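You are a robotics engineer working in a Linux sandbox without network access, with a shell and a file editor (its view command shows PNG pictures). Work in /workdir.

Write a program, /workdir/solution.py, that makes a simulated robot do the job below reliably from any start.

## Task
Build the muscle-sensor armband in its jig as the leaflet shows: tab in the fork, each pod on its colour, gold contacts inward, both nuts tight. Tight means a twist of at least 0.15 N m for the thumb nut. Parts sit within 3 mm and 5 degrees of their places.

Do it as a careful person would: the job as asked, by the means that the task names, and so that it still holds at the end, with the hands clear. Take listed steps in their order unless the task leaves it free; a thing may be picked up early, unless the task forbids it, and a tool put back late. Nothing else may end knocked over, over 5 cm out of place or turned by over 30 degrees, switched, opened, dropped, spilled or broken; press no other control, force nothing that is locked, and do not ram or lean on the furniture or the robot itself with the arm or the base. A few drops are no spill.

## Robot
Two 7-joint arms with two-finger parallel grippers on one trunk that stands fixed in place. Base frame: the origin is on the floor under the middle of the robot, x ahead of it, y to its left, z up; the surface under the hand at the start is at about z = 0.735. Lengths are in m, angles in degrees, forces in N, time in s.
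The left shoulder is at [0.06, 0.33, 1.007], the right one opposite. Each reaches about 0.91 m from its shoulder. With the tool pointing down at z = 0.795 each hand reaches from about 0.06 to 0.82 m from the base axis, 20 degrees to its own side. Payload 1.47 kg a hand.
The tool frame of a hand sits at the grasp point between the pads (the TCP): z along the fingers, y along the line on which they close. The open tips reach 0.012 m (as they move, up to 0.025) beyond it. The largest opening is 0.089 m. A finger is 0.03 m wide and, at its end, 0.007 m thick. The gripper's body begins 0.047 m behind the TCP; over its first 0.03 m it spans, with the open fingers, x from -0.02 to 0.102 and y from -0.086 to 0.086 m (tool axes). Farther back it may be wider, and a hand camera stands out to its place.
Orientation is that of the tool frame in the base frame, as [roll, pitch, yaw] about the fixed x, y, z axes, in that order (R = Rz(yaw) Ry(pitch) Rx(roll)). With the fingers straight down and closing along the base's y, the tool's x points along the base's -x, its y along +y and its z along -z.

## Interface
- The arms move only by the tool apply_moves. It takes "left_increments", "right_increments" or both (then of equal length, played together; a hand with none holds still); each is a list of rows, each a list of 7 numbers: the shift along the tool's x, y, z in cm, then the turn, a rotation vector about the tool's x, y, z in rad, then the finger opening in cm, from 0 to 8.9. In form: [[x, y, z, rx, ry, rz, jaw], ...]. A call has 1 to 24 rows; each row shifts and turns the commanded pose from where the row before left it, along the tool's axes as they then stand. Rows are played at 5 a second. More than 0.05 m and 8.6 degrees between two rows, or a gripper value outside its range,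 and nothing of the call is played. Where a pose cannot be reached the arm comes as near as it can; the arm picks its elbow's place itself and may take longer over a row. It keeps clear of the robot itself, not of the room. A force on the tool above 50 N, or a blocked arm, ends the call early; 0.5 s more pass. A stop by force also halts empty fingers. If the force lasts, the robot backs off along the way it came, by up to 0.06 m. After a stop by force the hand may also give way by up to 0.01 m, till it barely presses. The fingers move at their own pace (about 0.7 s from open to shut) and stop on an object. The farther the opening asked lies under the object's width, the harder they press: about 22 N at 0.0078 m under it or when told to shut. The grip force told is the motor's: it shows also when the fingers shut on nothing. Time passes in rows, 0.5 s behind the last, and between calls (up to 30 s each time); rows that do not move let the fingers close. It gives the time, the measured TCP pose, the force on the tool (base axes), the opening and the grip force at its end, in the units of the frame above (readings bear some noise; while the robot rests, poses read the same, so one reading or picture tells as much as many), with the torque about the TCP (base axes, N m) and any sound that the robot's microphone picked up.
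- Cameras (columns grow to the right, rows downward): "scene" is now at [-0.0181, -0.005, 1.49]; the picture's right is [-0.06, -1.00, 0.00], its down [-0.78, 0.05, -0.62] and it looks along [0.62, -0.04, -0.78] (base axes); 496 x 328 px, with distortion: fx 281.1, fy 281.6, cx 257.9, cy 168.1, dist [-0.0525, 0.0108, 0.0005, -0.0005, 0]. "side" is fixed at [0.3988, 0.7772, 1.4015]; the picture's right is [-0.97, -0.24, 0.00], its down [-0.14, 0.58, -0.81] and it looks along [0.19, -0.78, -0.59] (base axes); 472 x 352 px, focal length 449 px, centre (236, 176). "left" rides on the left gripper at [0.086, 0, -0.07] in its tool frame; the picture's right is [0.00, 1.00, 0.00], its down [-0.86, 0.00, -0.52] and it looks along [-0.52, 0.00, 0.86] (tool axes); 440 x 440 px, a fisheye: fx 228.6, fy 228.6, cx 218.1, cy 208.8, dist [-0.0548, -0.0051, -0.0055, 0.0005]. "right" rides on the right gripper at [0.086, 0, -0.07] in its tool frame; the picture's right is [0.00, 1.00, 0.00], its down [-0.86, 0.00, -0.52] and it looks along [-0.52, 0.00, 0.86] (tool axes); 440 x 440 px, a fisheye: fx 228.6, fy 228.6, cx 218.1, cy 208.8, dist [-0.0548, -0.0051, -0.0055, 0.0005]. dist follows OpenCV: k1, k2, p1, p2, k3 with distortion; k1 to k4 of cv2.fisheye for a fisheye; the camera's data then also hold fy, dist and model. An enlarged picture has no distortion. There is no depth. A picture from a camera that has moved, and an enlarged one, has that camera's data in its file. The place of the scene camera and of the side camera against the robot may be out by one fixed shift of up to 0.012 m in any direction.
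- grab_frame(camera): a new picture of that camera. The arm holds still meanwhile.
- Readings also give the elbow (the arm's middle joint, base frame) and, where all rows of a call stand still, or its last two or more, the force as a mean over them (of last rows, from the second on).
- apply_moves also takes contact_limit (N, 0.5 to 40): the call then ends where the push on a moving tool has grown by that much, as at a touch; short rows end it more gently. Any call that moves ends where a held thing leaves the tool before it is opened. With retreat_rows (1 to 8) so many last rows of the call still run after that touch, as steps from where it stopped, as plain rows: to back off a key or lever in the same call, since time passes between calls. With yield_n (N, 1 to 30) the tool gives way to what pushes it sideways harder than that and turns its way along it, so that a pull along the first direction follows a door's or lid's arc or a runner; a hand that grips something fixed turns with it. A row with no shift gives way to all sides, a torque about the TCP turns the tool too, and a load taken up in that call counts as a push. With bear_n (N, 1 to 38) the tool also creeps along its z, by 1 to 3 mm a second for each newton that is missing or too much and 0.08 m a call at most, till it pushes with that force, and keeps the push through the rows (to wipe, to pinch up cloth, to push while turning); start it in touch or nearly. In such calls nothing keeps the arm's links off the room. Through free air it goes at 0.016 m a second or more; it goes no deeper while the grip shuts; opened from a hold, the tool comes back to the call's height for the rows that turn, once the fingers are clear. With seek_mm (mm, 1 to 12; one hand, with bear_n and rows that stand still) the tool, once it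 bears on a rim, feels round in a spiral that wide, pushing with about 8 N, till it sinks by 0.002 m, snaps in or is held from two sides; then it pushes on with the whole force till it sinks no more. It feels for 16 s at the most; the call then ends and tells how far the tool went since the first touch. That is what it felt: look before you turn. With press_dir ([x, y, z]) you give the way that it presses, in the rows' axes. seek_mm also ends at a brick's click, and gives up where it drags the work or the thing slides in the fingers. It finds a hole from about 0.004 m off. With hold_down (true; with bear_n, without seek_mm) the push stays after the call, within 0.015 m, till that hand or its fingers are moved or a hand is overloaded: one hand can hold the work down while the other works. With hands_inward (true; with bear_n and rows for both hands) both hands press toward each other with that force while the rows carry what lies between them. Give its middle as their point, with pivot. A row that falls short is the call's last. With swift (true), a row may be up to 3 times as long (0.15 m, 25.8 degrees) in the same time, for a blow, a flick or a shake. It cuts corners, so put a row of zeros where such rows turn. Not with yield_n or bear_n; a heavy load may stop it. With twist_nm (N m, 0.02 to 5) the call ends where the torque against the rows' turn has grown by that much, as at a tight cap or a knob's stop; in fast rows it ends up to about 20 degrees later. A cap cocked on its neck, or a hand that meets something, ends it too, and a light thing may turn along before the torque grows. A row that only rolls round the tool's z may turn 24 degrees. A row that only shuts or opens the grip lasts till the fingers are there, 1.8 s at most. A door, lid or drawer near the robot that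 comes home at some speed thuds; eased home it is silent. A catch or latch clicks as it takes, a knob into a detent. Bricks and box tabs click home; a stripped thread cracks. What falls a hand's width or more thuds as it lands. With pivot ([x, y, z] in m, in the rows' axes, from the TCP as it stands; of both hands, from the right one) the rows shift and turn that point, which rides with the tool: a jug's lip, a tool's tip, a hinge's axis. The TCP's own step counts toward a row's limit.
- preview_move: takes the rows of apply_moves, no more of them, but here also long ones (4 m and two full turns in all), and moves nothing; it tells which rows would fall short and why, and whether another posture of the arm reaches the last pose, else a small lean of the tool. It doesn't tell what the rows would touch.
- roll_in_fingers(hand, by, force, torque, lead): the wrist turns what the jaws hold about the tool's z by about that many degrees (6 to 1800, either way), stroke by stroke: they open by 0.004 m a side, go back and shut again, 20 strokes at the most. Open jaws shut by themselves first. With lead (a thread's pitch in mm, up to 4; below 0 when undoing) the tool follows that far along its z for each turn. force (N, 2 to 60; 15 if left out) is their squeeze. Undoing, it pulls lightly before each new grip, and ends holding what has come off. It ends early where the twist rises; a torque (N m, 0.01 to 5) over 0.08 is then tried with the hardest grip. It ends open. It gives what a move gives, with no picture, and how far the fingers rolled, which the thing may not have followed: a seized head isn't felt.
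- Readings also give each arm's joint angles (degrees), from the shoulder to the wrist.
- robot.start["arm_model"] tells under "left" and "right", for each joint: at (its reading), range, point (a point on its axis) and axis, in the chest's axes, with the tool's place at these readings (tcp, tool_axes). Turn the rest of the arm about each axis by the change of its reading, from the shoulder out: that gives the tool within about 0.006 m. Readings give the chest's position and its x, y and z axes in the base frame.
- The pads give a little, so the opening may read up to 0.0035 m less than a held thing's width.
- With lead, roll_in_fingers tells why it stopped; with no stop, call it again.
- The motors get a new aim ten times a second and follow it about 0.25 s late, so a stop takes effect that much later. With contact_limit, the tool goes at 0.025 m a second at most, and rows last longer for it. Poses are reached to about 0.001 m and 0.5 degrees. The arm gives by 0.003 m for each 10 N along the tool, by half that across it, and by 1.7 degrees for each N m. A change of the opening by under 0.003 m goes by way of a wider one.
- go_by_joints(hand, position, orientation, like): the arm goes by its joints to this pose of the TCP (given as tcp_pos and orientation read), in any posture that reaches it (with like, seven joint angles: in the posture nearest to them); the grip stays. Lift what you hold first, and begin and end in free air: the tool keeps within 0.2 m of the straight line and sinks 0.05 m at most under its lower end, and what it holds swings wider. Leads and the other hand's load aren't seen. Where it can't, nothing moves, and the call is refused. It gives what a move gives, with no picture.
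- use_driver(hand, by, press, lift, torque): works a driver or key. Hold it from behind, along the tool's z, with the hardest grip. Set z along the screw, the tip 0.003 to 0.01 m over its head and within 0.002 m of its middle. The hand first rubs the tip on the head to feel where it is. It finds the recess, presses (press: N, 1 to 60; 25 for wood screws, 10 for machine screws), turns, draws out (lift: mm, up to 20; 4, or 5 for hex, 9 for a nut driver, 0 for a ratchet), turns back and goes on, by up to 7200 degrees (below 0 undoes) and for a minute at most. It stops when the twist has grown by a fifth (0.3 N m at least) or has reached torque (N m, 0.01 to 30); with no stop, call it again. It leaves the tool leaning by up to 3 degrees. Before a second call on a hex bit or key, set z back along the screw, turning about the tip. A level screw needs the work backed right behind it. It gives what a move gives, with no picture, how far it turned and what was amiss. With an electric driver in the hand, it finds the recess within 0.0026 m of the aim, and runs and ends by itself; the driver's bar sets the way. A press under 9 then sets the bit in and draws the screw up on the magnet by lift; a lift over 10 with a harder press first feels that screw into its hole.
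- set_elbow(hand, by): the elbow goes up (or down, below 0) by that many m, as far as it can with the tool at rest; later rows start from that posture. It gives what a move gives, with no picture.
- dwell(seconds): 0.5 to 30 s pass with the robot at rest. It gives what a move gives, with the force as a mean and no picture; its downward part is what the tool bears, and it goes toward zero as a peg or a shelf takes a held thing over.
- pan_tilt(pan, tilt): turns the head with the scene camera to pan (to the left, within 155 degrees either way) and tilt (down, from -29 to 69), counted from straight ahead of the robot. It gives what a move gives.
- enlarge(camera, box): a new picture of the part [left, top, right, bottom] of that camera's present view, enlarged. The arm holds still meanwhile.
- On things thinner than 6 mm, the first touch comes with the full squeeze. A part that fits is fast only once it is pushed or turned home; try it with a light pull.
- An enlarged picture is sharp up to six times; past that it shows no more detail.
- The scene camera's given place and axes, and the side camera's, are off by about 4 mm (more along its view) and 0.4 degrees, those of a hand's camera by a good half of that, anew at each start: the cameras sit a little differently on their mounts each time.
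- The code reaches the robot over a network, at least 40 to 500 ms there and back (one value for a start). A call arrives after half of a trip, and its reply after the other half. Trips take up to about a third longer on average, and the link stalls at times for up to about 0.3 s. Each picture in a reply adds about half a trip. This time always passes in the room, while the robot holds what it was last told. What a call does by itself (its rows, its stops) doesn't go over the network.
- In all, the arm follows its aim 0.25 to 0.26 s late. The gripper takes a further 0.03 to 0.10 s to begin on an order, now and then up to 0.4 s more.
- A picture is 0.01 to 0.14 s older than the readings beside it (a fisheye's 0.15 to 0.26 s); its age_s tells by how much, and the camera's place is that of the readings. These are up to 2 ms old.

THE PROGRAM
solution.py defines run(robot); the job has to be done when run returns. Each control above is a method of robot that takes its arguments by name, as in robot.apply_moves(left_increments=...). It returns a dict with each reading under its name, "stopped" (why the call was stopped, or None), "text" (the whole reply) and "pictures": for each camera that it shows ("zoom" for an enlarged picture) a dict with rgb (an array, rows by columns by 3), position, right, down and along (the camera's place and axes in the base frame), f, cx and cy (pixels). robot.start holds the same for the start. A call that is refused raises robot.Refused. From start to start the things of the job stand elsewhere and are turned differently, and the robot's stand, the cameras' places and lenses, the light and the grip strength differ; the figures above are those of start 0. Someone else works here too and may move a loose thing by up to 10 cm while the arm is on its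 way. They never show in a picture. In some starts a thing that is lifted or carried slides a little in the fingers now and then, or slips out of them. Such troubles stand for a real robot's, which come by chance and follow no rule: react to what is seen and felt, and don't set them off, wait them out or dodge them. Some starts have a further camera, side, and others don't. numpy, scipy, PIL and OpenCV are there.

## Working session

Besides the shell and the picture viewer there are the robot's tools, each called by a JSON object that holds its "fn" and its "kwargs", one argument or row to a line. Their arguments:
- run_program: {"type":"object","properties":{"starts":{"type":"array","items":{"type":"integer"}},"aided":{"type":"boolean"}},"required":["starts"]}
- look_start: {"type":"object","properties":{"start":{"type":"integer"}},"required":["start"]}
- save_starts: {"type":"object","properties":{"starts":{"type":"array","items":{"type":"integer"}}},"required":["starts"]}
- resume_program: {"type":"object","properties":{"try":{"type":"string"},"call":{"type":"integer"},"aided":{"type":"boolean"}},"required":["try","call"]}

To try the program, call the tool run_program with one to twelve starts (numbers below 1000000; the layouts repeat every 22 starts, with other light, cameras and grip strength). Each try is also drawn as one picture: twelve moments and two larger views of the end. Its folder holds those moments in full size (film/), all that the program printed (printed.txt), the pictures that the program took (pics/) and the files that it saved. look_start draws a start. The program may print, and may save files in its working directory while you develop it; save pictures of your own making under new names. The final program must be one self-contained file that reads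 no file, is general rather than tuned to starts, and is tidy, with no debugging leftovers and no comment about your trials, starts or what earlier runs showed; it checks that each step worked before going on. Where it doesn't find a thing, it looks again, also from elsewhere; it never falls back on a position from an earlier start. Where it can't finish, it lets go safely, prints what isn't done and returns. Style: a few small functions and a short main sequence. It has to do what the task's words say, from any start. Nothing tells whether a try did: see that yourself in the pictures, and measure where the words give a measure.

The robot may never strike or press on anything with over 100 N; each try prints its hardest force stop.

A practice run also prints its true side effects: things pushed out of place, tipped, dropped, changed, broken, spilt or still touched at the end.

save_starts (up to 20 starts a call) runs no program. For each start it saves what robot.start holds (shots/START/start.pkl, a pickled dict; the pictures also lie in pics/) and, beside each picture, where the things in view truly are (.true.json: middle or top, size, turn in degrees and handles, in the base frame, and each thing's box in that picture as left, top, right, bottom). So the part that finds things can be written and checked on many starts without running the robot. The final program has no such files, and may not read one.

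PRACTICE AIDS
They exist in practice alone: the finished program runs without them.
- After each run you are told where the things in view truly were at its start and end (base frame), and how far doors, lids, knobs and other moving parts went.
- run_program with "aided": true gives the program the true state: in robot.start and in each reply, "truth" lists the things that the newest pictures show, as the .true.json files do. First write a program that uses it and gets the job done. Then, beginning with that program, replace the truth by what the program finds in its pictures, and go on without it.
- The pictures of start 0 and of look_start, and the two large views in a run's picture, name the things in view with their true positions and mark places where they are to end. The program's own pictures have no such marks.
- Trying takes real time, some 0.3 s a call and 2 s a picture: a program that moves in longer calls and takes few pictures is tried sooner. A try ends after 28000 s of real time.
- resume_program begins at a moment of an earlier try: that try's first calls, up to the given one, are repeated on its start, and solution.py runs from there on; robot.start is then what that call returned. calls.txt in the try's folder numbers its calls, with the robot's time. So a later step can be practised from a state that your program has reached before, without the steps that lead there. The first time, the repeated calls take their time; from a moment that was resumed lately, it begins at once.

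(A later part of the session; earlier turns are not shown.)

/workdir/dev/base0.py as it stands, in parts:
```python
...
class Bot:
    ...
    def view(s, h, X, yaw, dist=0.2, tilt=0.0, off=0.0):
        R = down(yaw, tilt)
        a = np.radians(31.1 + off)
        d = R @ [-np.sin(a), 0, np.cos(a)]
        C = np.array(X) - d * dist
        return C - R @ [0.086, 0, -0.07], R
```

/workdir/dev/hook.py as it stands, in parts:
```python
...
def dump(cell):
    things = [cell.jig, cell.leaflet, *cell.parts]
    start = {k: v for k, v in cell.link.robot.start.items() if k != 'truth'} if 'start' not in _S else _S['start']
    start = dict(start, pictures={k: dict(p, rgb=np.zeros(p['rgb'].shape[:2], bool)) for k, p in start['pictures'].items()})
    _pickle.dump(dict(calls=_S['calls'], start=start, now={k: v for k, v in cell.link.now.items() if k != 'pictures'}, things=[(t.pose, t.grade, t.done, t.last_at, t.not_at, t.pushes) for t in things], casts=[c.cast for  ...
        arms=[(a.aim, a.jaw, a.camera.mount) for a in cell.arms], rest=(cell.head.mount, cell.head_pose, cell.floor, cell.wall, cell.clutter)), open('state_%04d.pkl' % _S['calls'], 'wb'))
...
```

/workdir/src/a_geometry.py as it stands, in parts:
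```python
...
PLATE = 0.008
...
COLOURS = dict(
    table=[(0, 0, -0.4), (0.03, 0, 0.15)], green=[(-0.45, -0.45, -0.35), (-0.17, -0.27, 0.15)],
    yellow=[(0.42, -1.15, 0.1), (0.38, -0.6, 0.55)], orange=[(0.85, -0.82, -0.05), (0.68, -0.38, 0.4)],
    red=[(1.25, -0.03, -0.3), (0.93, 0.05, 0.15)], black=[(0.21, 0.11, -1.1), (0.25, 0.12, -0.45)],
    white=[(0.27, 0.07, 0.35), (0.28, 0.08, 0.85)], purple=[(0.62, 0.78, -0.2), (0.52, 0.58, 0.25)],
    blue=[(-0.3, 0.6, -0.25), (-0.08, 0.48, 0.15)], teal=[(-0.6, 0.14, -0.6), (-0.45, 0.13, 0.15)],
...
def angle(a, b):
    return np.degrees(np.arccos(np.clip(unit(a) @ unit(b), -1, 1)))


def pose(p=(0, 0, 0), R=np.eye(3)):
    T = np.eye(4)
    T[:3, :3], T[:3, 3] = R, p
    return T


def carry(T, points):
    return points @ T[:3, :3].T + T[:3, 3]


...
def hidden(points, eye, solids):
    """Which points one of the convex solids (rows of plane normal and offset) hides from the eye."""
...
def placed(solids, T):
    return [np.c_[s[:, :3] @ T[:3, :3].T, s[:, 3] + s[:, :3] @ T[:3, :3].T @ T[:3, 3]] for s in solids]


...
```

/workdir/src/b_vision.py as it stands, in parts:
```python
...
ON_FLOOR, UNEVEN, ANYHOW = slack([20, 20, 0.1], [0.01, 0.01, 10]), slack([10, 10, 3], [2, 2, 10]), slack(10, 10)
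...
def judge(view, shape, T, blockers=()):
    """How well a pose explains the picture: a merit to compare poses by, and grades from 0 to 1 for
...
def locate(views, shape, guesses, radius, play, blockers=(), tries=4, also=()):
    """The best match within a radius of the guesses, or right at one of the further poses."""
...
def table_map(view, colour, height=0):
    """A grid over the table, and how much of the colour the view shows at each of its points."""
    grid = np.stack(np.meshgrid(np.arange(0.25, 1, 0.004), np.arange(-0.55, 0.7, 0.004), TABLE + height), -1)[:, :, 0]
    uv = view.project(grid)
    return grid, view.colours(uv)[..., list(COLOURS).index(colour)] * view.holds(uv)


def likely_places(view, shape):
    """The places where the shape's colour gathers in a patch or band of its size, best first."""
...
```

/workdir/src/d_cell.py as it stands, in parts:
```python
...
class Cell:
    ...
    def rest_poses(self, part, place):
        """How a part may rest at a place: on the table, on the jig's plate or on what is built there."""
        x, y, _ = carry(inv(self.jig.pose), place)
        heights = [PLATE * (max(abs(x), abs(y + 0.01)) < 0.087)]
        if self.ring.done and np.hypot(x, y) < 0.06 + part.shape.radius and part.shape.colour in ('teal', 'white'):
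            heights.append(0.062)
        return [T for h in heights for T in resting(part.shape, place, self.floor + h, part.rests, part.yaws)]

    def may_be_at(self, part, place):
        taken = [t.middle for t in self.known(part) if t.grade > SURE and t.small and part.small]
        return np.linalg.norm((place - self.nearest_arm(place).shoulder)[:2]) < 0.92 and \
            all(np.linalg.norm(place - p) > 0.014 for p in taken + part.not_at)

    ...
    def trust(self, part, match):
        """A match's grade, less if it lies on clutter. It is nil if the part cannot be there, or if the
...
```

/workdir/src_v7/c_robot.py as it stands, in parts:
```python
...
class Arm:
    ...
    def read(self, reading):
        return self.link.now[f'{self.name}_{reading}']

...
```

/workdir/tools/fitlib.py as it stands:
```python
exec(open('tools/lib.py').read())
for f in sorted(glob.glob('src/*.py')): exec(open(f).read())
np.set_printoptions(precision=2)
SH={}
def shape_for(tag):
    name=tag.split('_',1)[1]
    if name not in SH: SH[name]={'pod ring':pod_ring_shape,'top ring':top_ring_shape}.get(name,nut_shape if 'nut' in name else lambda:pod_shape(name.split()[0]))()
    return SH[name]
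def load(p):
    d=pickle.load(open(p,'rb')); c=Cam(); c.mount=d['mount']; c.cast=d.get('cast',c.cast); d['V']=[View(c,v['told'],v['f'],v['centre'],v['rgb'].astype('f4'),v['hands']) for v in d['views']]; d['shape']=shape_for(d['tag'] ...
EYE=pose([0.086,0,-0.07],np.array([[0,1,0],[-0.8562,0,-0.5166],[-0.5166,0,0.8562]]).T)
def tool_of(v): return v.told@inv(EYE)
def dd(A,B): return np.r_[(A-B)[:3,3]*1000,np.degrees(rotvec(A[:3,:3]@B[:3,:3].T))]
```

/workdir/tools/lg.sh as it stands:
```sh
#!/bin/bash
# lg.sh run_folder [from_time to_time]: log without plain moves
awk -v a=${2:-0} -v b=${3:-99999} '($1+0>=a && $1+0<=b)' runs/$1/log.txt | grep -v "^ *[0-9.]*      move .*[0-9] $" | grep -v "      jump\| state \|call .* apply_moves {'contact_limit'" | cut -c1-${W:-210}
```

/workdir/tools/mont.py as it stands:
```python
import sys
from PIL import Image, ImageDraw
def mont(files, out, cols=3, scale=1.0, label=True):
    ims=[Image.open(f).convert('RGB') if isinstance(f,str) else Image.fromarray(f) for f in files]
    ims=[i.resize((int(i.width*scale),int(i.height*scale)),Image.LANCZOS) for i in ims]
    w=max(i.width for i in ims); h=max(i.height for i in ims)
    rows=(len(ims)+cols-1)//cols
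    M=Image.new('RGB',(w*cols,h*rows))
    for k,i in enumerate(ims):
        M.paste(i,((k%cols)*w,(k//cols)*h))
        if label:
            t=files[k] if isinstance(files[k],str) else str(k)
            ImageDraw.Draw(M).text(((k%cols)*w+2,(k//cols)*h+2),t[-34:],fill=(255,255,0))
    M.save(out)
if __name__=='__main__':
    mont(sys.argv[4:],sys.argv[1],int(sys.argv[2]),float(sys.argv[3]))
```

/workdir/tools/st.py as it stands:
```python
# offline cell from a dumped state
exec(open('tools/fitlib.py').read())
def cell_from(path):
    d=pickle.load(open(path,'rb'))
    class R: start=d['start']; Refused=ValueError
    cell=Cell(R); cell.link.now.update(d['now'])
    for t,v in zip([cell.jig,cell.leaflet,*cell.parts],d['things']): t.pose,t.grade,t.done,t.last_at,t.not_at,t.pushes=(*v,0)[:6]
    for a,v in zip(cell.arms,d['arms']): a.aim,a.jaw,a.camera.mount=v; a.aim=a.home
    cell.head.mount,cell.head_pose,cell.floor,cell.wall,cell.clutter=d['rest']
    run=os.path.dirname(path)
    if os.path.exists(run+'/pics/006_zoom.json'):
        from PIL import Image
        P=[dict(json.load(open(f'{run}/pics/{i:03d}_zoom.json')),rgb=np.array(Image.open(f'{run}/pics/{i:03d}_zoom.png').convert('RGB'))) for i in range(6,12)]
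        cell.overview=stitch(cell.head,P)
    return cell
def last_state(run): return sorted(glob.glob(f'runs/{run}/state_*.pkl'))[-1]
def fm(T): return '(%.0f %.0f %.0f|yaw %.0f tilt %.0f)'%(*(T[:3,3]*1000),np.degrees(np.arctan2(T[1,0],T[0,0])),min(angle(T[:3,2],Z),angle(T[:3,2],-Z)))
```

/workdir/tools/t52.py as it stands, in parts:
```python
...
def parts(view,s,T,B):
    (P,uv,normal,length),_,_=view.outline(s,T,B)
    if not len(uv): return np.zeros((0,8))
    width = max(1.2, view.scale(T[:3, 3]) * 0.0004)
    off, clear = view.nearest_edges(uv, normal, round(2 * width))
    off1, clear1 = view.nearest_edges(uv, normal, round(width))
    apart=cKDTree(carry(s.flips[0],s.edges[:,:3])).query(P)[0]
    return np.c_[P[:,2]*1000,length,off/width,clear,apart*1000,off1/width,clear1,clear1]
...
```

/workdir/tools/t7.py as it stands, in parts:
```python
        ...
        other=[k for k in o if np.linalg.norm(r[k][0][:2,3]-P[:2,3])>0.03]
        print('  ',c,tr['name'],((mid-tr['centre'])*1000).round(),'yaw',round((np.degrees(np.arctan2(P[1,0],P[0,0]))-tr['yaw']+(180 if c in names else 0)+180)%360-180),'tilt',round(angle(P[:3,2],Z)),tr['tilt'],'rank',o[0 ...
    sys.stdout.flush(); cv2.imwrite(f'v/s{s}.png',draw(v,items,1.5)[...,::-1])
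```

View /workdir/v/a.jpg

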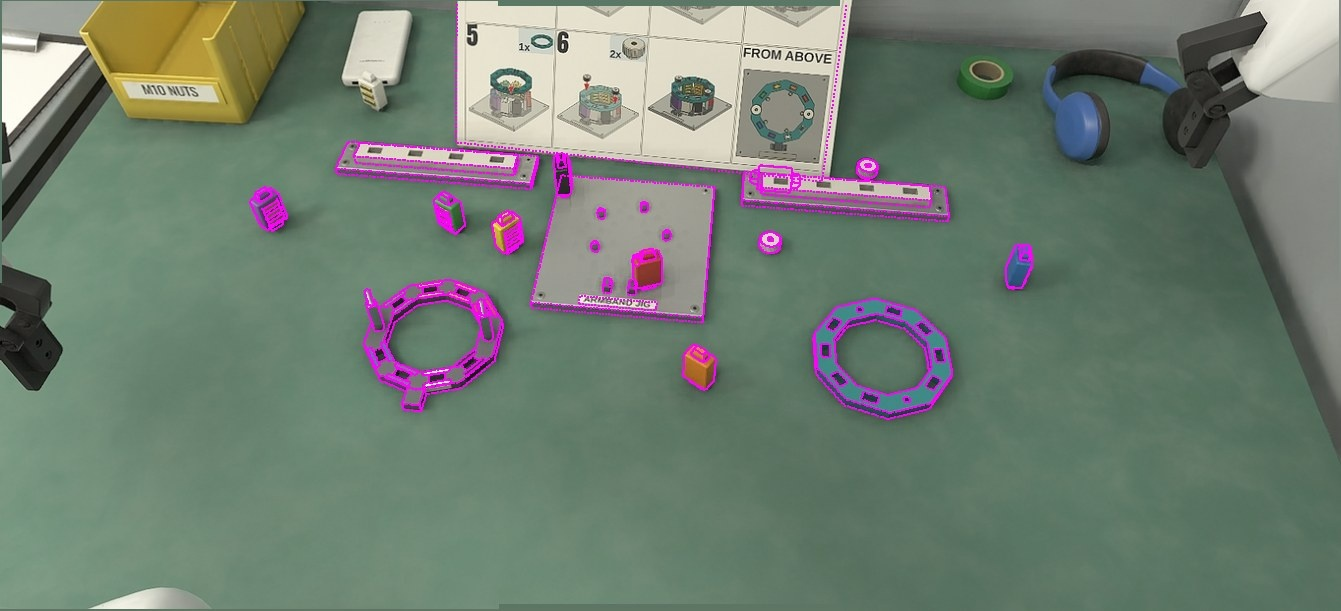

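```bash
cd /workdir && cat > tools/t55.py <<'EOF'
# all candidates for white pod / nut in the first overview
exec(open('tools/st.py').read())
runs=sorted(glob.glob('runs/027*')+glob.glob('runs/025*'))
def depth(cell,part,T):
    P=carry(T,part.shape.cloud); S=[s for t in (cell.jig,cell.leaflet) for s in placed(t.shape.solids,t.pose)]
    d=np.max([-(P@s[:,:3].T-s[:,3]).max(1) for s in S]+[cell.floor-P[:,2]],0)
    return (d>0.003).mean(),d.max()*1000
for r in runs[int(sys.argv[1])::2]:
    st=sorted(glob.glob(r+'/state_*.pkl')); cell=cell_from(st[0]); later=cell_from(st[1]); view=cell.overview
    for p,q in zip(cell.parts,later.parts):
        if p.shape.colour!='white' and not q.done: p.pose,p.grade=q.pose,q.grade
    out=r[5:]
    for part in (cell.pods[5],cell.parts[-1]):
        eye,blockers=view.pose[:3,3],cell.blockers(part); L=[]
        for i,p in enumerate(p for p in likely_places(view,part.shape) if cell.may_be_at(part,p) and not hidden(p[None]+PLATE*Z,eye,[*blockers,*view.hands])[0]):
            m=locate([view],part.shape,cell.rest_poses(part,p),0.03,ON_FLOOR,blockers,3)
            L.append((m.grade,i,cell.trust(part,m),carry(m.pose,part.shape.middle),m.merit,depth(cell,part,m.pose)))
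        out+='\n  %s n=%d'%(part.name,len(L))
        seen=[]
        for g,i,t,mid,me,dp in sorted(L,key=lambda l:-l[0]):
            if g>0.55 and all(np.linalg.norm(mid-s)>0.01 for s in seen): seen.append(mid); out+=' [#%d g%.2f t%.2f %d,%d,%d in%.2f/%.0f]'%(i,g,t,*(mid*1000),*dp)
    print(out,flush=True)
EOF
time (OMP_NUM_THREADS=1 python3 tools/t55.py 0 >/tmp/o0 & OMP_NUM_THREADS=1 python3 tools/t55.py 1 >/tmp/o1; wait); cat /tmp/o0 /tmp/o1 | cut -c1-260
```

```text
Traceback (most recent call last):
Traceback (most recent call last):
  File "/workdir/tools/t55.py", line 14, in <module>
    eye,blockers=view.pose[:3,3],cell.blockers(part); L=[]
                 ^^^^^^^^^
  File "/workdir/tools/t55.py", line 14, in <module>
    eye,blockers=view.pose[:3,3],cell.blockers(part); L=[]
                 ^^^^^^^^^
AttributeError: 'NoneType' object has no attribute 'pose'
AttributeError: 'NoneType' object has no attribute 'pose'

real	0m1.703s
user	0m3.143s
sys	0m0.056s
```

```bash
cd /workdir && for r in runs/02[57]*; do echo $r $(ls $r/pics 2>/dev/null | wc -l) $(ls $r/pics 2>/dev/null | head -1); done; df -h /workdir | tail -1
```

```text
runs/025_start10 0
runs/025_start11 0
runs/025_start12 0
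runs/025_start13 0
runs/025_start14 0
runs/025_start15 0
runs/025_start16 0
runs/025_start9 0
runs/027_start17 384 000_left.json
runs/027_start18 466 000_left.json
runs/027_start19 428 000_left.json
runs/027_start20 394 000_left.json
runs/027_start21 418 000_left.json
runs/027_start29 552 000_left.json
runs/027_start32 766 000_left.json
runs/027_start33 530 000_left.json
runs/027_start35 422 000_left.json
runs/027_start38 404 000_left.json
/dev/vda        252G  5.2G   76G   7% /
```

```bash
cd /workdir && sed -i "s/+glob.glob('runs\/025\*'))/)/" tools/t55.py; time (OMP_NUM_THREADS=1 python3 tools/t55.py 0 >/tmp/o0 & OMP_NUM_THREADS=1 python3 tools/t55.py 1 >/tmp/o1; wait); cat /tmp/o0 /tmp/o1 | cut -c1-300
```

```text
027_start17
  white pod n=30 [#27 g0.73 t0.00 737,-173,747 in0.15/5] [#25 g0.71 t0.00 737,-219,747 in0.15/5] [#28 g0.70 t0.00 737,273,747 in0.15/5] [#26 g0.64 t0.64 784,10,761 in0.00/0] [#13 g0.63 t0.00 737,-141,747 in0.11/5] [#7 g0.57 t0.00 737,143,747 in0.11/5] [#3 g0.57 t0.32 822,556,747 in0.00/0]
  second nut n=32 [#27 g0.88 t0.88 785,-189,741 in0.00/0] [#0 g0.83 t0.83 524,36,741 in0.00/-0] [#7 g0.67 t0.42 822,553,741 in0.00/0] [#9 g0.65 t0.65 825,11,745 in0.00/2] [#2 g0.65 t0.40 821,583,741 in0.00/0] [#1 g0.64 t0.39 822,542,741 in0.00/0] [#25 g0.61 t0.00 746,125,741 in0.14/4] [#28 g0.61 t0.
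027_start19
  white pod n=32 [#23 g0.73 t0.73 646,2,762 in0.00/4] [#19 g0.69 t0.00 786,-215,748 in0.15/5] [#21 g0.68 t0.00 786,-124,748 in0.15/5] [#18 g0.66 t0.00 786,-176,748 in0.15/5] [#5 g0.64 t0.00 785,-91,748 in0.11/5]
  second nut n=32 [#18 g0.86 t0.86 757,-262,742 in0.00/1] [#0 g0.85 t0.85 516,-277,742 in0.00/-0] [#1 g0.67 t0.42 874,606,742 in0.00/-0] [#7 g0.66 t0.66 791,172,745 in0.06/4] [#12 g0.65 t0.65 782,-72,745 in0.06/4] [#2 g0.63 t0.38 873,636,742 in0.00/-0] [#17 g0.63 t0.00 876,253,745 in0.00/2]
027_start21
  white pod n=30 [#2 g0.75 t0.75 424,32,762 in0.00/0] [#27 g0.70 t0.00 737,228,748 in0.15/5] [#25 g0.67 t0.00 738,-218,748 in0.15/5] [#20 g0.66 t0.00 738,-174,748 in0.15/5] [#26 g0.65 t0.00 737,182,748 in0.15/5] [#19 g0.64 t0.00 738,-272,748 in0.15/5] [#6 g0.62 t0.00 737,-140,748 in0.11/5] [#3 g0.58
  second nut n=34 [#32 g0.88 t0.88 708,-211,742 in0.00/1] [#3 g0.84 t0.84 602,-128,742 in0.00/0] [#28 g0.67 t0.00 816,172,746 in0.00/2] [#31 g0.65 t0.00 747,-124,742 in0.14/4] [#14 g0.63 t0.63 805,-235,746 in0.00/2] [#0 g0.63 t0.38 823,544,742 in0.00/0] [#7 g0.63 t0.38 823,560,742 in0.00/0] [#2 g0.6
027_start32
  white pod n=28 [#21 g0.78 t0.53 829,422,761 in0.00/0] [#7 g0.71 t0.00 740,-119,747 in0.15/5] [#26 g0.68 t0.00 751,-73,747 in0.10/5] [#18 g0.66 t0.00 740,-172,747 in0.15/5]
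  second nut n=26 [#0 g0.89 t0.89 661,-45,741 in0.00/0] [#2 g0.87 t0.87 783,-149,741 in0.00/0] [#18 g0.79 t0.54 847,424,745 in0.00/-0] [#10 g0.72 t0.72 711,18,753 in0.00/-0] [#12 g0.70 t0.45 867,442,745 in0.00/-0] [#3 g0.66 t0.41 821,691,741 in0.00/0] [#5 g0.66 t0.41 822,664,741 in0.00/0] [#15 g0.65
027_start35
  white pod n=30 [#23 g0.68 t0.00 738,-117,748 in0.15/5] [#20 g0.67 t0.00 738,-71,748 in0.15/5] [#10 g0.67 t0.00 742,290,743 in0.13/5] [#24 g0.56 t0.00 737,5,748 in0.11/5]
  second nut n=29 [#0 g0.88 t0.88 829,-177,742 in0.00/-0] [#1 g0.84 t0.84 509,-80,742 in0.00/-0] [#5 g0.76 t0.00 842,-15,745 in0.00/2] [#11 g0.70 t0.70 709,66,753 in0.00/-0] [#6 g0.69 t0.69 738,274,745 in0.07/4] [#16 g0.69 t0.00 747,24,741 in0.14/4] [#28 g0.60 t0.60 561,145,753 in0.00/0] [#2 g0.60 t
027_start18
  white pod n=33 [#2 g0.82 t0.82 670,101,761 in0.00/0] [#15 g0.65 t0.00 736,-272,747 in0.15/5] [#28 g0.63 t0.00 736,-327,747 in0.15/5] [#22 g0.61 t0.00 736,-239,747 in0.11/5] [#7 g0.58 t0.00 736,48,747 in0.12/5] [#9 g0.57 t0.32 827,467,743 in0.00/-0]
  second nut n=31 [#0 g0.86 t0.86 705,-511,741 in0.00/0] [#2 g0.84 t0.84 767,-47,741 in0.00/0] [#23 g0.82 t0.82 759,-46,749 in0.00/-8] [#17 g0.71 t0.71 422,651,745 in0.00/0] [#19 g0.70 t0.00 827,104,745 in0.00/2] [#3 g0.64 t0.39 821,473,741 in0.00/0] [#8 g0.63 t0.38 822,455,741 in0.00/0] [#10 g0.63 
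027_start20
  white pod n=31 [#1 g0.81 t0.81 635,308,762 in0.00/-0] [#25 g0.71 t0.00 738,-31,748 in0.15/5] [#13 g0.71 t0.00 738,-117,748 in0.15/5] [#19 g0.66 t0.00 738,-72,748 in0.15/5]
  second nut n=30 [#1 g0.86 t0.86 666,16,742 in0.00/-0] [#0 g0.86 t0.86 665,-146,742 in0.00/-0] [#24 g0.66 t0.00 747,24,742 in0.14/4] [#4 g0.64 t0.64 822,716,742 in0.00/0] [#17 g0.64 t0.64 709,65,753 in0.00/0] [#2 g0.61 t0.36 823,701,742 in0.00/0] [#5 g0.58 t0.58 667,320,742 in0.00/-0] [#6 g0.57 t0.
027_start29
  white pod n=33 [#25 g0.68 t0.00 737,-179,748 in0.15/5] [#14 g0.68 t0.00 741,143,744 in0.13/5] [#24 g0.66 t0.00 737,-225,748 in0.15/5] [#20 g0.65 t0.00 737,-271,748 in0.15/5] [#6 g0.64 t0.00 737,-139,748 in0.11/5] [#9 g0.57 t0.00 826,-170,744 in0.00/2]
  second nut n=35 [#0 g0.88 t0.88 616,-298,742 in0.00/-0] [#1 g0.88 t0.88 665,-152,742 in0.00/-0] [#11 g0.69 t0.69 684,-8,753 in0.00/3] [#30 g0.65 t0.00 827,206,745 in0.00/2] [#3 g0.64 t0.39 820,585,742 in0.00/0] [#2 g0.63 t0.38 822,544,742 in0.00/0] [#4 g0.61 t0.36 821,559,742 in0.00/0] [#24 g0.57 Traceback (most recent call last):
  File "/workdir/tools/t55.py", line 14, in <module>
    eye,blockers=view.pose[:3,3],cell.blockers(part); L=[]
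                 ^^^^^^^^^
AttributeError: 'NoneType' object has no attribute 'pose'

real	1m34.485s
user	2m35.165s
sys	0m0.291s
```

```bash
cd /workdir && for s in 17 29 35 33 38; do echo == $s; W=150 tools/lg.sh 027_start$s | grep -E "white pod" | head -5 | cut -c1-170; done; ls runs/027_start33/pics | grep json | head -14 | tr '\n' ' '; ls runs/027_start32/pics | grep json | head -14 | tr '\n' ' '; python3 tools/mont.py v/a.jpg 1 0.9 $(for s in 17 29 35; do ls runs/027_start$s/o*survey.jpg | head -1; done)
```

```text
== 17
  86.0   found white pod 0.67 (785.0 11.0 734.8|yaw 179.3 tilt 0.0)
 139.6 SEEK white pod 0.6674777730621639 (785.0 11.0 734.8|yaw 179.3 tilt 0.0) []
 159.4   inspect white pod True o014 g0.77 m88 (785.1 10.3 735.0|yaw -2.0 tilt 0.3) d[ 0.1 -0.7  0.2] r[ -0.4  -0.3 178.6]  real 11
 599.6   plan white pod ('right', '(-3.5 -0.8 50.1|yaw -0.0 tilt 30.0)', 0.0168, '(781.3 9.5 785.1|yaw -2.1 tilt 30.2)') real 1.4
 599.6 TRANSFER white pod seat (785.1 10.3 735.0|yaw -2.0 tilt 0.3)
== 29
  76.6   found white pod 0.58 (566.5 -23.6 756.0|yaw -143.0 tilt 90.0)
 127.6 SEEK white pod 0.576718823131424 (566.5 -23.6 756.0|yaw -143.0 tilt 90.0) []
 158.8   inspect white pod False o014 g0.35 m42 g0.41 m53 g0.43 m62 g0.42 m60 g0.41 m51 g0.38 m57 g0.39 m49 g0.39 m49 (566.8 17.7 742.5|yaw -1.8 tilt 
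 199.4   inspect white pod True o015 g0.67 m55 g0.83 m101 (651.4 -6.6 742.7|yaw 13.0 tilt 0.6) d[ 0.6  0.5 -0.3] r[   0.9    0.3 -174.9]  real 10
 342.4   plan white pod ('right', '(0.0 -0.8 50.0|yaw -0.0 tilt 0.0)', 0.0168, '(651.0 -7.6 792.7|yaw 13.0 tilt 0.6)') real 1.2
== 35
  75.9   found white pod 0.49 (812.8 748.6 748.0|yaw -21.1 tilt 90.0)
 148.6 SEEK white pod 0.4880892726042586 (812.8 748.6 748.0|yaw -21.1 tilt 90.0) []
 159.2   inspect white pod False o015 g0.21 m-14 g0.21 m-14 g0.25 m-14 g0.31 m-3 g0.23 m2 (758.5 716.3 832.3|yaw -87.6 tilt 18.5) d[-54.3 -32.3  84.3]
 198.6   inspect white pod True o016 g0.80 m102 (679.2 163.1 742.4|yaw 103.2 tilt 0.1) d[ 0.4  0.1 -0.6] r[ 0.1  0.1 -4.3]  real 10
 254.9   plan white pod ('left', '(0.0 -0.8 50.0|yaw -90.0 tilt 0.0)', 0.026, '(680.0 163.2 792.4|yaw 13.2 tilt 0.1)') real 0.4
== 33
  98.0   found white pod 0.81 (867.2 504.0 743.9|yaw 63.9 tilt 90.0)
 859.8   plan white pod ('left', '(0.0 21.8 23.3|yaw 90.0 tilt 45.0)', 0.026, '(886.6 493.5 765.5|yaw -28.7 tilt 48.2)') real 0.8
 859.8 TRANSFER white pod seat (867.2 504.0 743.9|yaw 63.9 tilt 90.0)
 877.0   inspect white pod True o056 g0.94 m164 (865.7 503.7 744.9|yaw 64.2 tilt 89.7) d[-1.5 -0.3  1. ] r[0.  0.3 0.2]  real 11
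 877.0   plan white pod ('left', '(0.0 21.8 23.3|yaw 90.0 tilt 45.0)', 0.026, '(885.7 493.3 766.5|yaw -27.6 tilt 47.2)') real 0.7
== 38
  87.7   found white pod 0.68 (731.3 490.8 735.1|yaw -15.6 tilt 0.0)
 161.5 SEEK white pod 0.6754266256404174 (731.3 490.8 735.1|yaw -15.6 tilt 0.0) []
 179.6   inspect white pod True o015 g0.75 m88 (731.0 490.8 734.7|yaw -18.7 tilt 0.2) d[-0.3 -0.  -0.3] r[-0.2 -0.1 -3.1]  real 12
 718.0   plan white pod ('left', '(4.0 -0.8 50.0|yaw -0.0 tilt 0.0)', 0.0168, '(734.4 488.9 784.8|yaw -18.7 tilt 0.2)') real 2.0
 718.0 TRANSFER white pod seat (731.0 490.8 734.7|yaw -18.7 tilt 0.2)
000_left.json 000_right.json 000_scene.json 000_side.json 006_scene.json 007_zoom.json 008_zoom.json 009_zoom.json 010_zoom.json 011_zoom.json 012_zoom.json 013_zoom.json 019_zoom.json 023_zoom.json 000_left.json 000_right.json 000_scene.json 000_side.json 005_scene.json 006_zoom.json 007_zoom.json 008_zoom.json 009_zoom.json 010_zoom.json 011_zoom.json 012_zoom.json 017_zoom.json 021_zoom.json 
```

View /workdir/v/a.jpg

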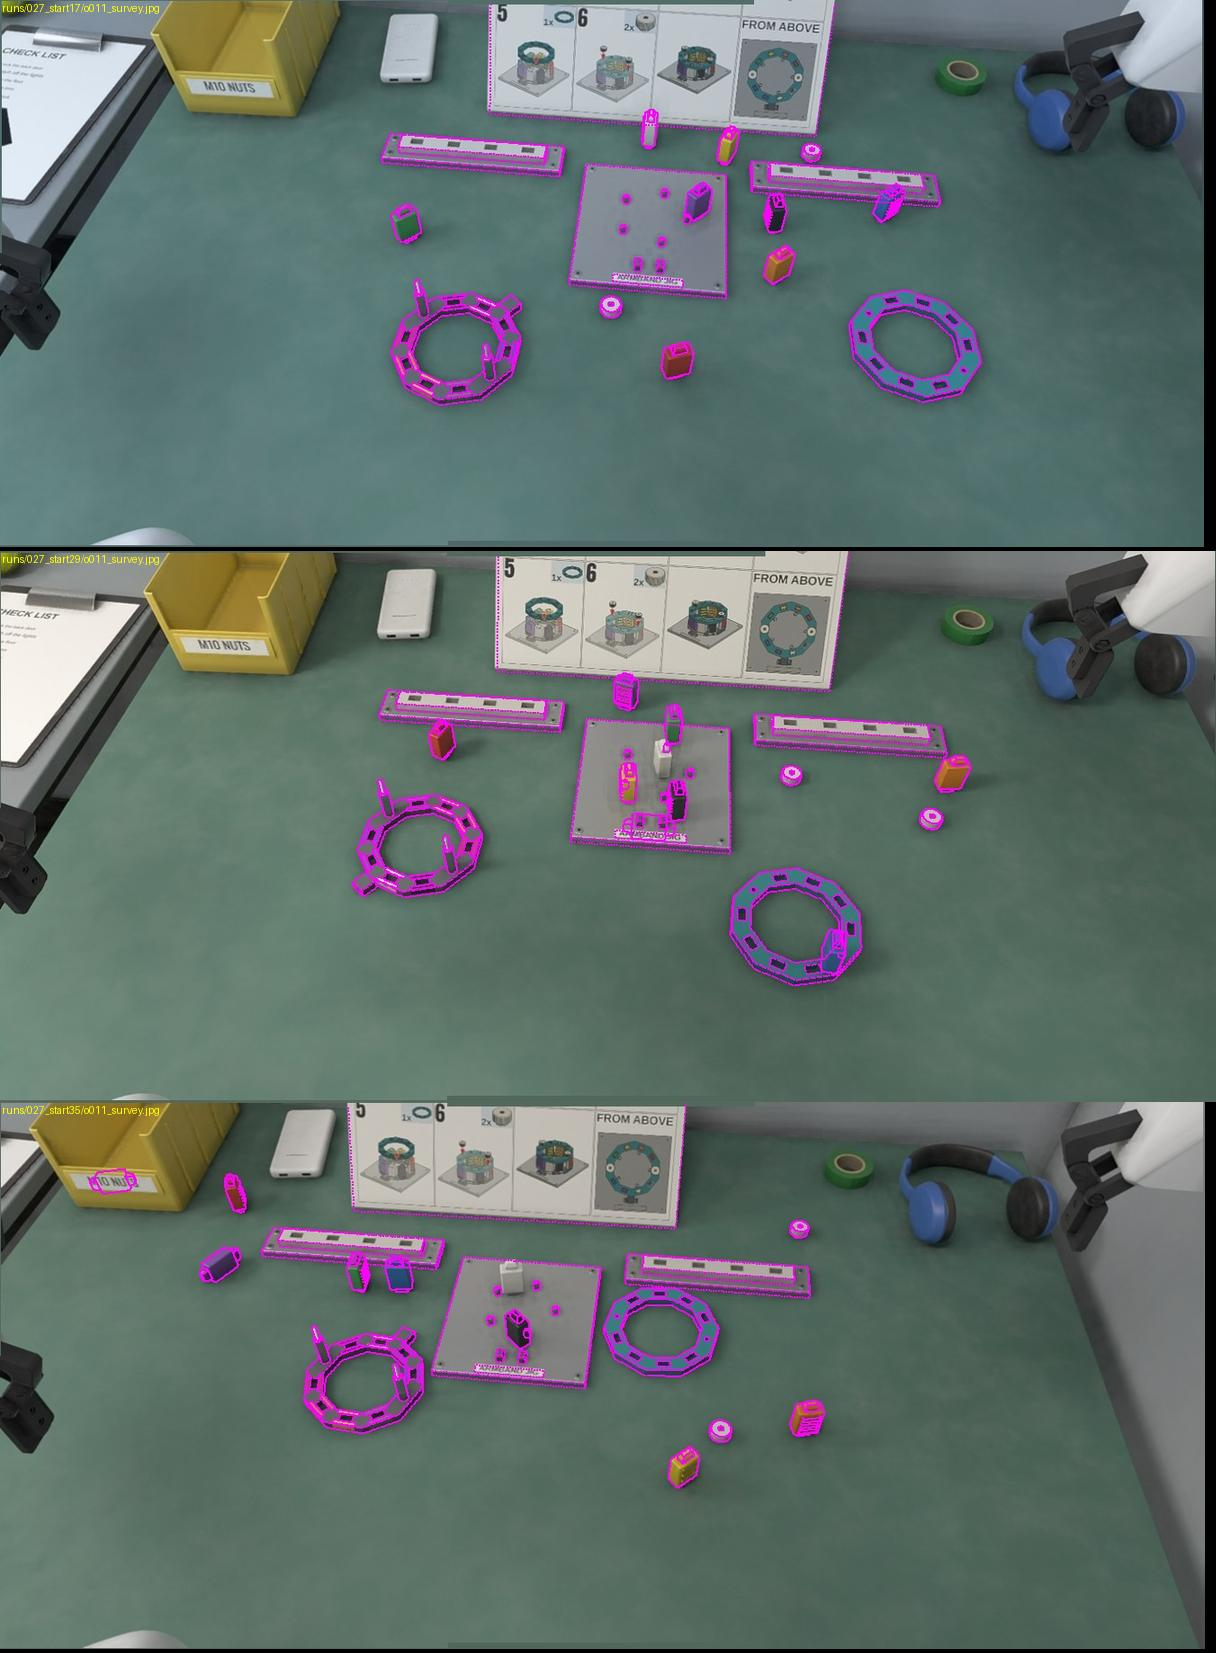

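```bash
cd /workdir && python3 - <<'EOF'
s=open('tools/st.py').read()
s=s.replace("""    if os.path.exists(run+'/pics/006_zoom.json'):""","""    zs=sorted(glob.glob(run+'/pics/*_zoom.json'),key=lambda f:int(os.path.basename(f).split('_')[0]))[:6]
    if zs:""").replace("""P=[dict(json.load(open(f'{run}/pics/{i:03d}_zoom.json')),rgb=np.array(Image.open(f'{run}/pics/{i:03d}_zoom.png').convert('RGB'))) for i in range(6,12)]""","""P=[dict(json.load(open(f)),rgb=np.array(Image.open(f[:-4]+'png').convert('RGB'))) for f in zs]""")
open('tools/st.py','w').write(s)
EOF
cat > tools/t56.py <<'EOF'
exec(open('tools/st.py').read())
ims=[]
for r,true in (('29',(0.651,-0.007)),('35',(0.679,0.163)),('32',(0.827,0.422)),('17',(0.785,0.010))):
    cell=cell_from(sorted(glob.glob(f'runs/027_start{r}/state_*.pkl'))[0]); view=cell.overview; shape=cell.pods[5].shape
    grid, colour = table_map(view, shape.colour, shape.spots[:, 2].mean())
    own = shape.spots[shape.spots[:, 6] == list(COLOURS).index(shape.colour)]
    low, high = np.percentile(np.linalg.norm(own[:, :2], axis=1), (0, 90)) / 0.004
    rr = np.hypot(*np.mgrid[-32:33, -32:33])
    inside, outside = (rr > low - 2) & (rr < high), (rr > high + 2) & (rr < high + 6) | (rr < low - 4)
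    heat = cv2.filter2D(colour, -1, inside / inside.sum() - 0.8 * outside / outside.sum())
    near=np.linalg.norm(grid[...,:2]-true,axis=2)<0.02
    P=list(likely_places(view,shape))
    m=locate([view],shape,cell.rest_poses(cell.pods[5],np.r_[true,0.76]),0.03,ON_FLOOR,cell.blockers(),3)
    print(r,'heat',heat[near].max().round(2),'last',heat[(grid==P[-1]).all(2)],len(P),'grade %.2f'%m.grade)
    ims.append(np.hstack([colour.T[::-1,::-1],heat.T[::-1,::-1]]))
cv2.imwrite('v/a.png',cv2.resize((np.vstack(ims).clip(0,1)*255).astype('u1'),None,fx=1.6,fy=1.6))
EOF
OMP_NUM_THREADS=1 python3 tools/t56.py
```

```text
29 heat 0.45 last [0.48] 40 grade 0.45
35 heat 0.41 last [0.48] 40 grade 0.73
32 heat 0.55 last [0.46] 40 grade 0.77
17 heat 0.5 last [0.47] 40 grade 0.60
```

View /workdir/v/a.png

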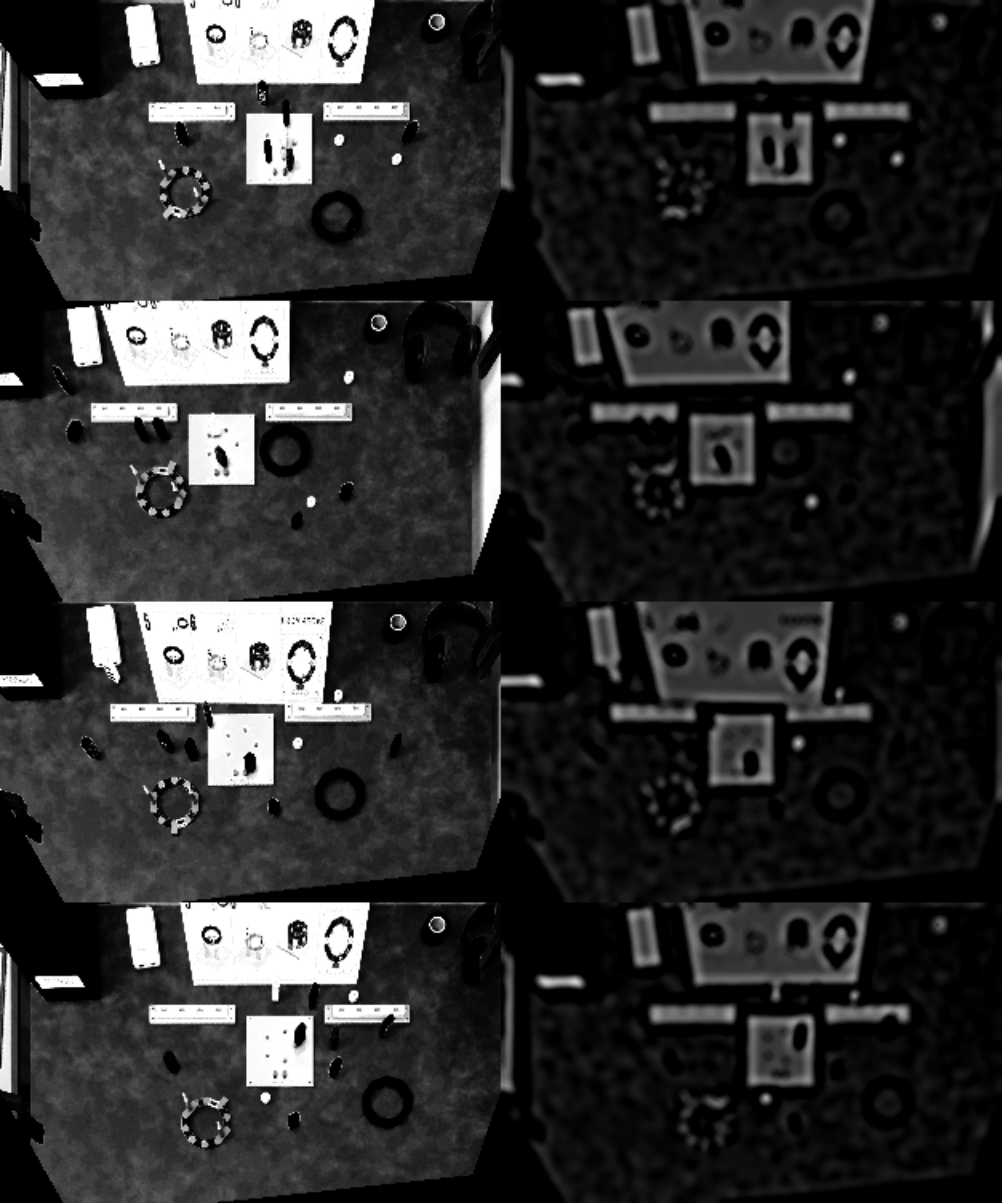

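```bash
cd /workdir && cat > tools/t57.py <<'EOF'
exec(open('tools/st.py').read())
fs=sorted(f.split('_inspect')[0]+'.pkl' for r in ('025','027') for f in glob.glob(f'runs/{r}*/o*_inspect*.jpg'))
cells={};out=[]
for p in fs[int(sys.argv[1])::2]:
    d=load(p); sh=d['shape']; r=os.path.dirname(p)
    if not sh.small: continue
    if r not in cells:
        c=cell_from(sorted(glob.glob(r+'/state*'))[0]); cells[r]=[s for t in (c.jig,c.leaflet) for s in placed(t.shape.solids,t.pose)],open(r+'/log.txt').read()
    S,log=cells[r]
    m=np.mean([judge(v,sh,d['T'],d['blockers']) for v in d['V']],0)
    P=carry(d['T'],sh.cloud); dp=np.max([-(P@s[:,:3].T-s[:,3]).max(1) for s in S]+[0.735-P[:,2]],0)
    out.append((p[5:],d['tag'][8:],('True '+p[-8:-4]) in log,m[1],m[2],(dp>0.002).mean(),carry(d['T'],sh.middle)*1000,angle(d['T'][:3,2],Z)))
pickle.dump(out,open(f'v/acc{sys.argv[1]}.pkl','wb'))
EOF
(OMP_NUM_THREADS=1 python3 tools/t57.py 0 & OMP_NUM_THREADS=1 python3 tools/t57.py 1; wait); python3 - <<'EOF'
import pickle,numpy as np
R=sorted(pickle.load(open('/workdir/v/acc0.pkl','rb'))+pickle.load(open('/workdir/v/acc1.pkl','rb')),key=lambda r:r[0])
print(len(R))
for r in R:
    if (r[2] and (r[3]<0.64 or r[4]<0.4 or r[5]>0.01)) or (not r[2] and r[3]>0.47): print(r[0][:-4],r[1],r[2],'g %.2f c %.2f in %.2f'%r[3:6],r[6].round().astype(int),'t%.0f'%r[7])
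EOF
```

```text
758
025_start13/o035 white pod True g 0.61 c 0.73 in 0.00 [486 154 762] t0
025_start13/o082 orange pod True g 0.60 c 0.67 in 0.00 [ 520 -165  762] t0
025_start13/o108 black pod True g 0.66 c 0.39 in 0.00 [598  60 749] t71
025_start13/o180 first nut True g 0.56 c 0.62 in 0.22 [520  50 739] t79
025_start13/o182 second nut True g 0.61 c 0.60 in 0.00 [507 -79 742] t6
025_start16/o068 first nut True g 0.72 c 0.66 in 0.14 [333  19 738] t1
025_start16/o069 first nut True g 0.76 c 0.69 in 0.14 [332  19 738] t1
027_start17/o032 orange pod True g 0.62 c 0.71 in 0.00 [ 585 -139  762] t0
027_start18/o065 first nut False g 0.55 c 0.57 in 0.26 [567 -21 740] t76
027_start29/o048 orange pod True g 0.64 c 0.89 in 0.00 [ 691 -220  749] t91
027_start32/o014 white pod False g 0.50 c 0.08 in 0.16 [736 -64 755] t93
027_start32/o016 white pod False g 0.54 c 0.24 in 0.14 [735 -73 756] t86
027_start32/o020 white pod False g 0.52 c 0.31 in 0.18 [736 -73 755] t82
027_start32/o021 white pod False g 0.51 c 0.24 in 0.00 [720 -56 774] t87
027_start32/o098 white pod True g 0.59 c 0.23 in 0.29 [737 -73 754] t88
027_start32/o101 white pod False g 0.49 c 0.23 in 0.00 [725 -54 770] t86
027_start32/o104 white pod False g 0.50 c 0.48 in 0.35 [568 102 740] t66
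027_start32/o109 white pod False g 0.51 c 0.20 in 0.00 [721 -54 773] t93
027_start32/o111 white pod False g 0.51 c 0.18 in 0.00 [719 -52 773] t94
027_start32/o113 white pod False g 0.49 c 0.55 in 0.57 [567  99 733] t87
027_start32/o114 white pod False g 0.50 c 0.45 in 0.46 [567 102 738] t91
027_start32/o116 white pod False g 0.59 c 0.22 in 0.34 [739 399 747] t90
027_start33/o048 red pod True g 0.79 c 0.36 in 0.00 [499 134 762] t0
027_start35/o024 white pod True g 0.54 c 0.68 in 0.00 [486 157 762] t0
027_start35/o038 orange pod True g 0.61 c 0.58 in 0.00 [ 521 -165  762] t0
```

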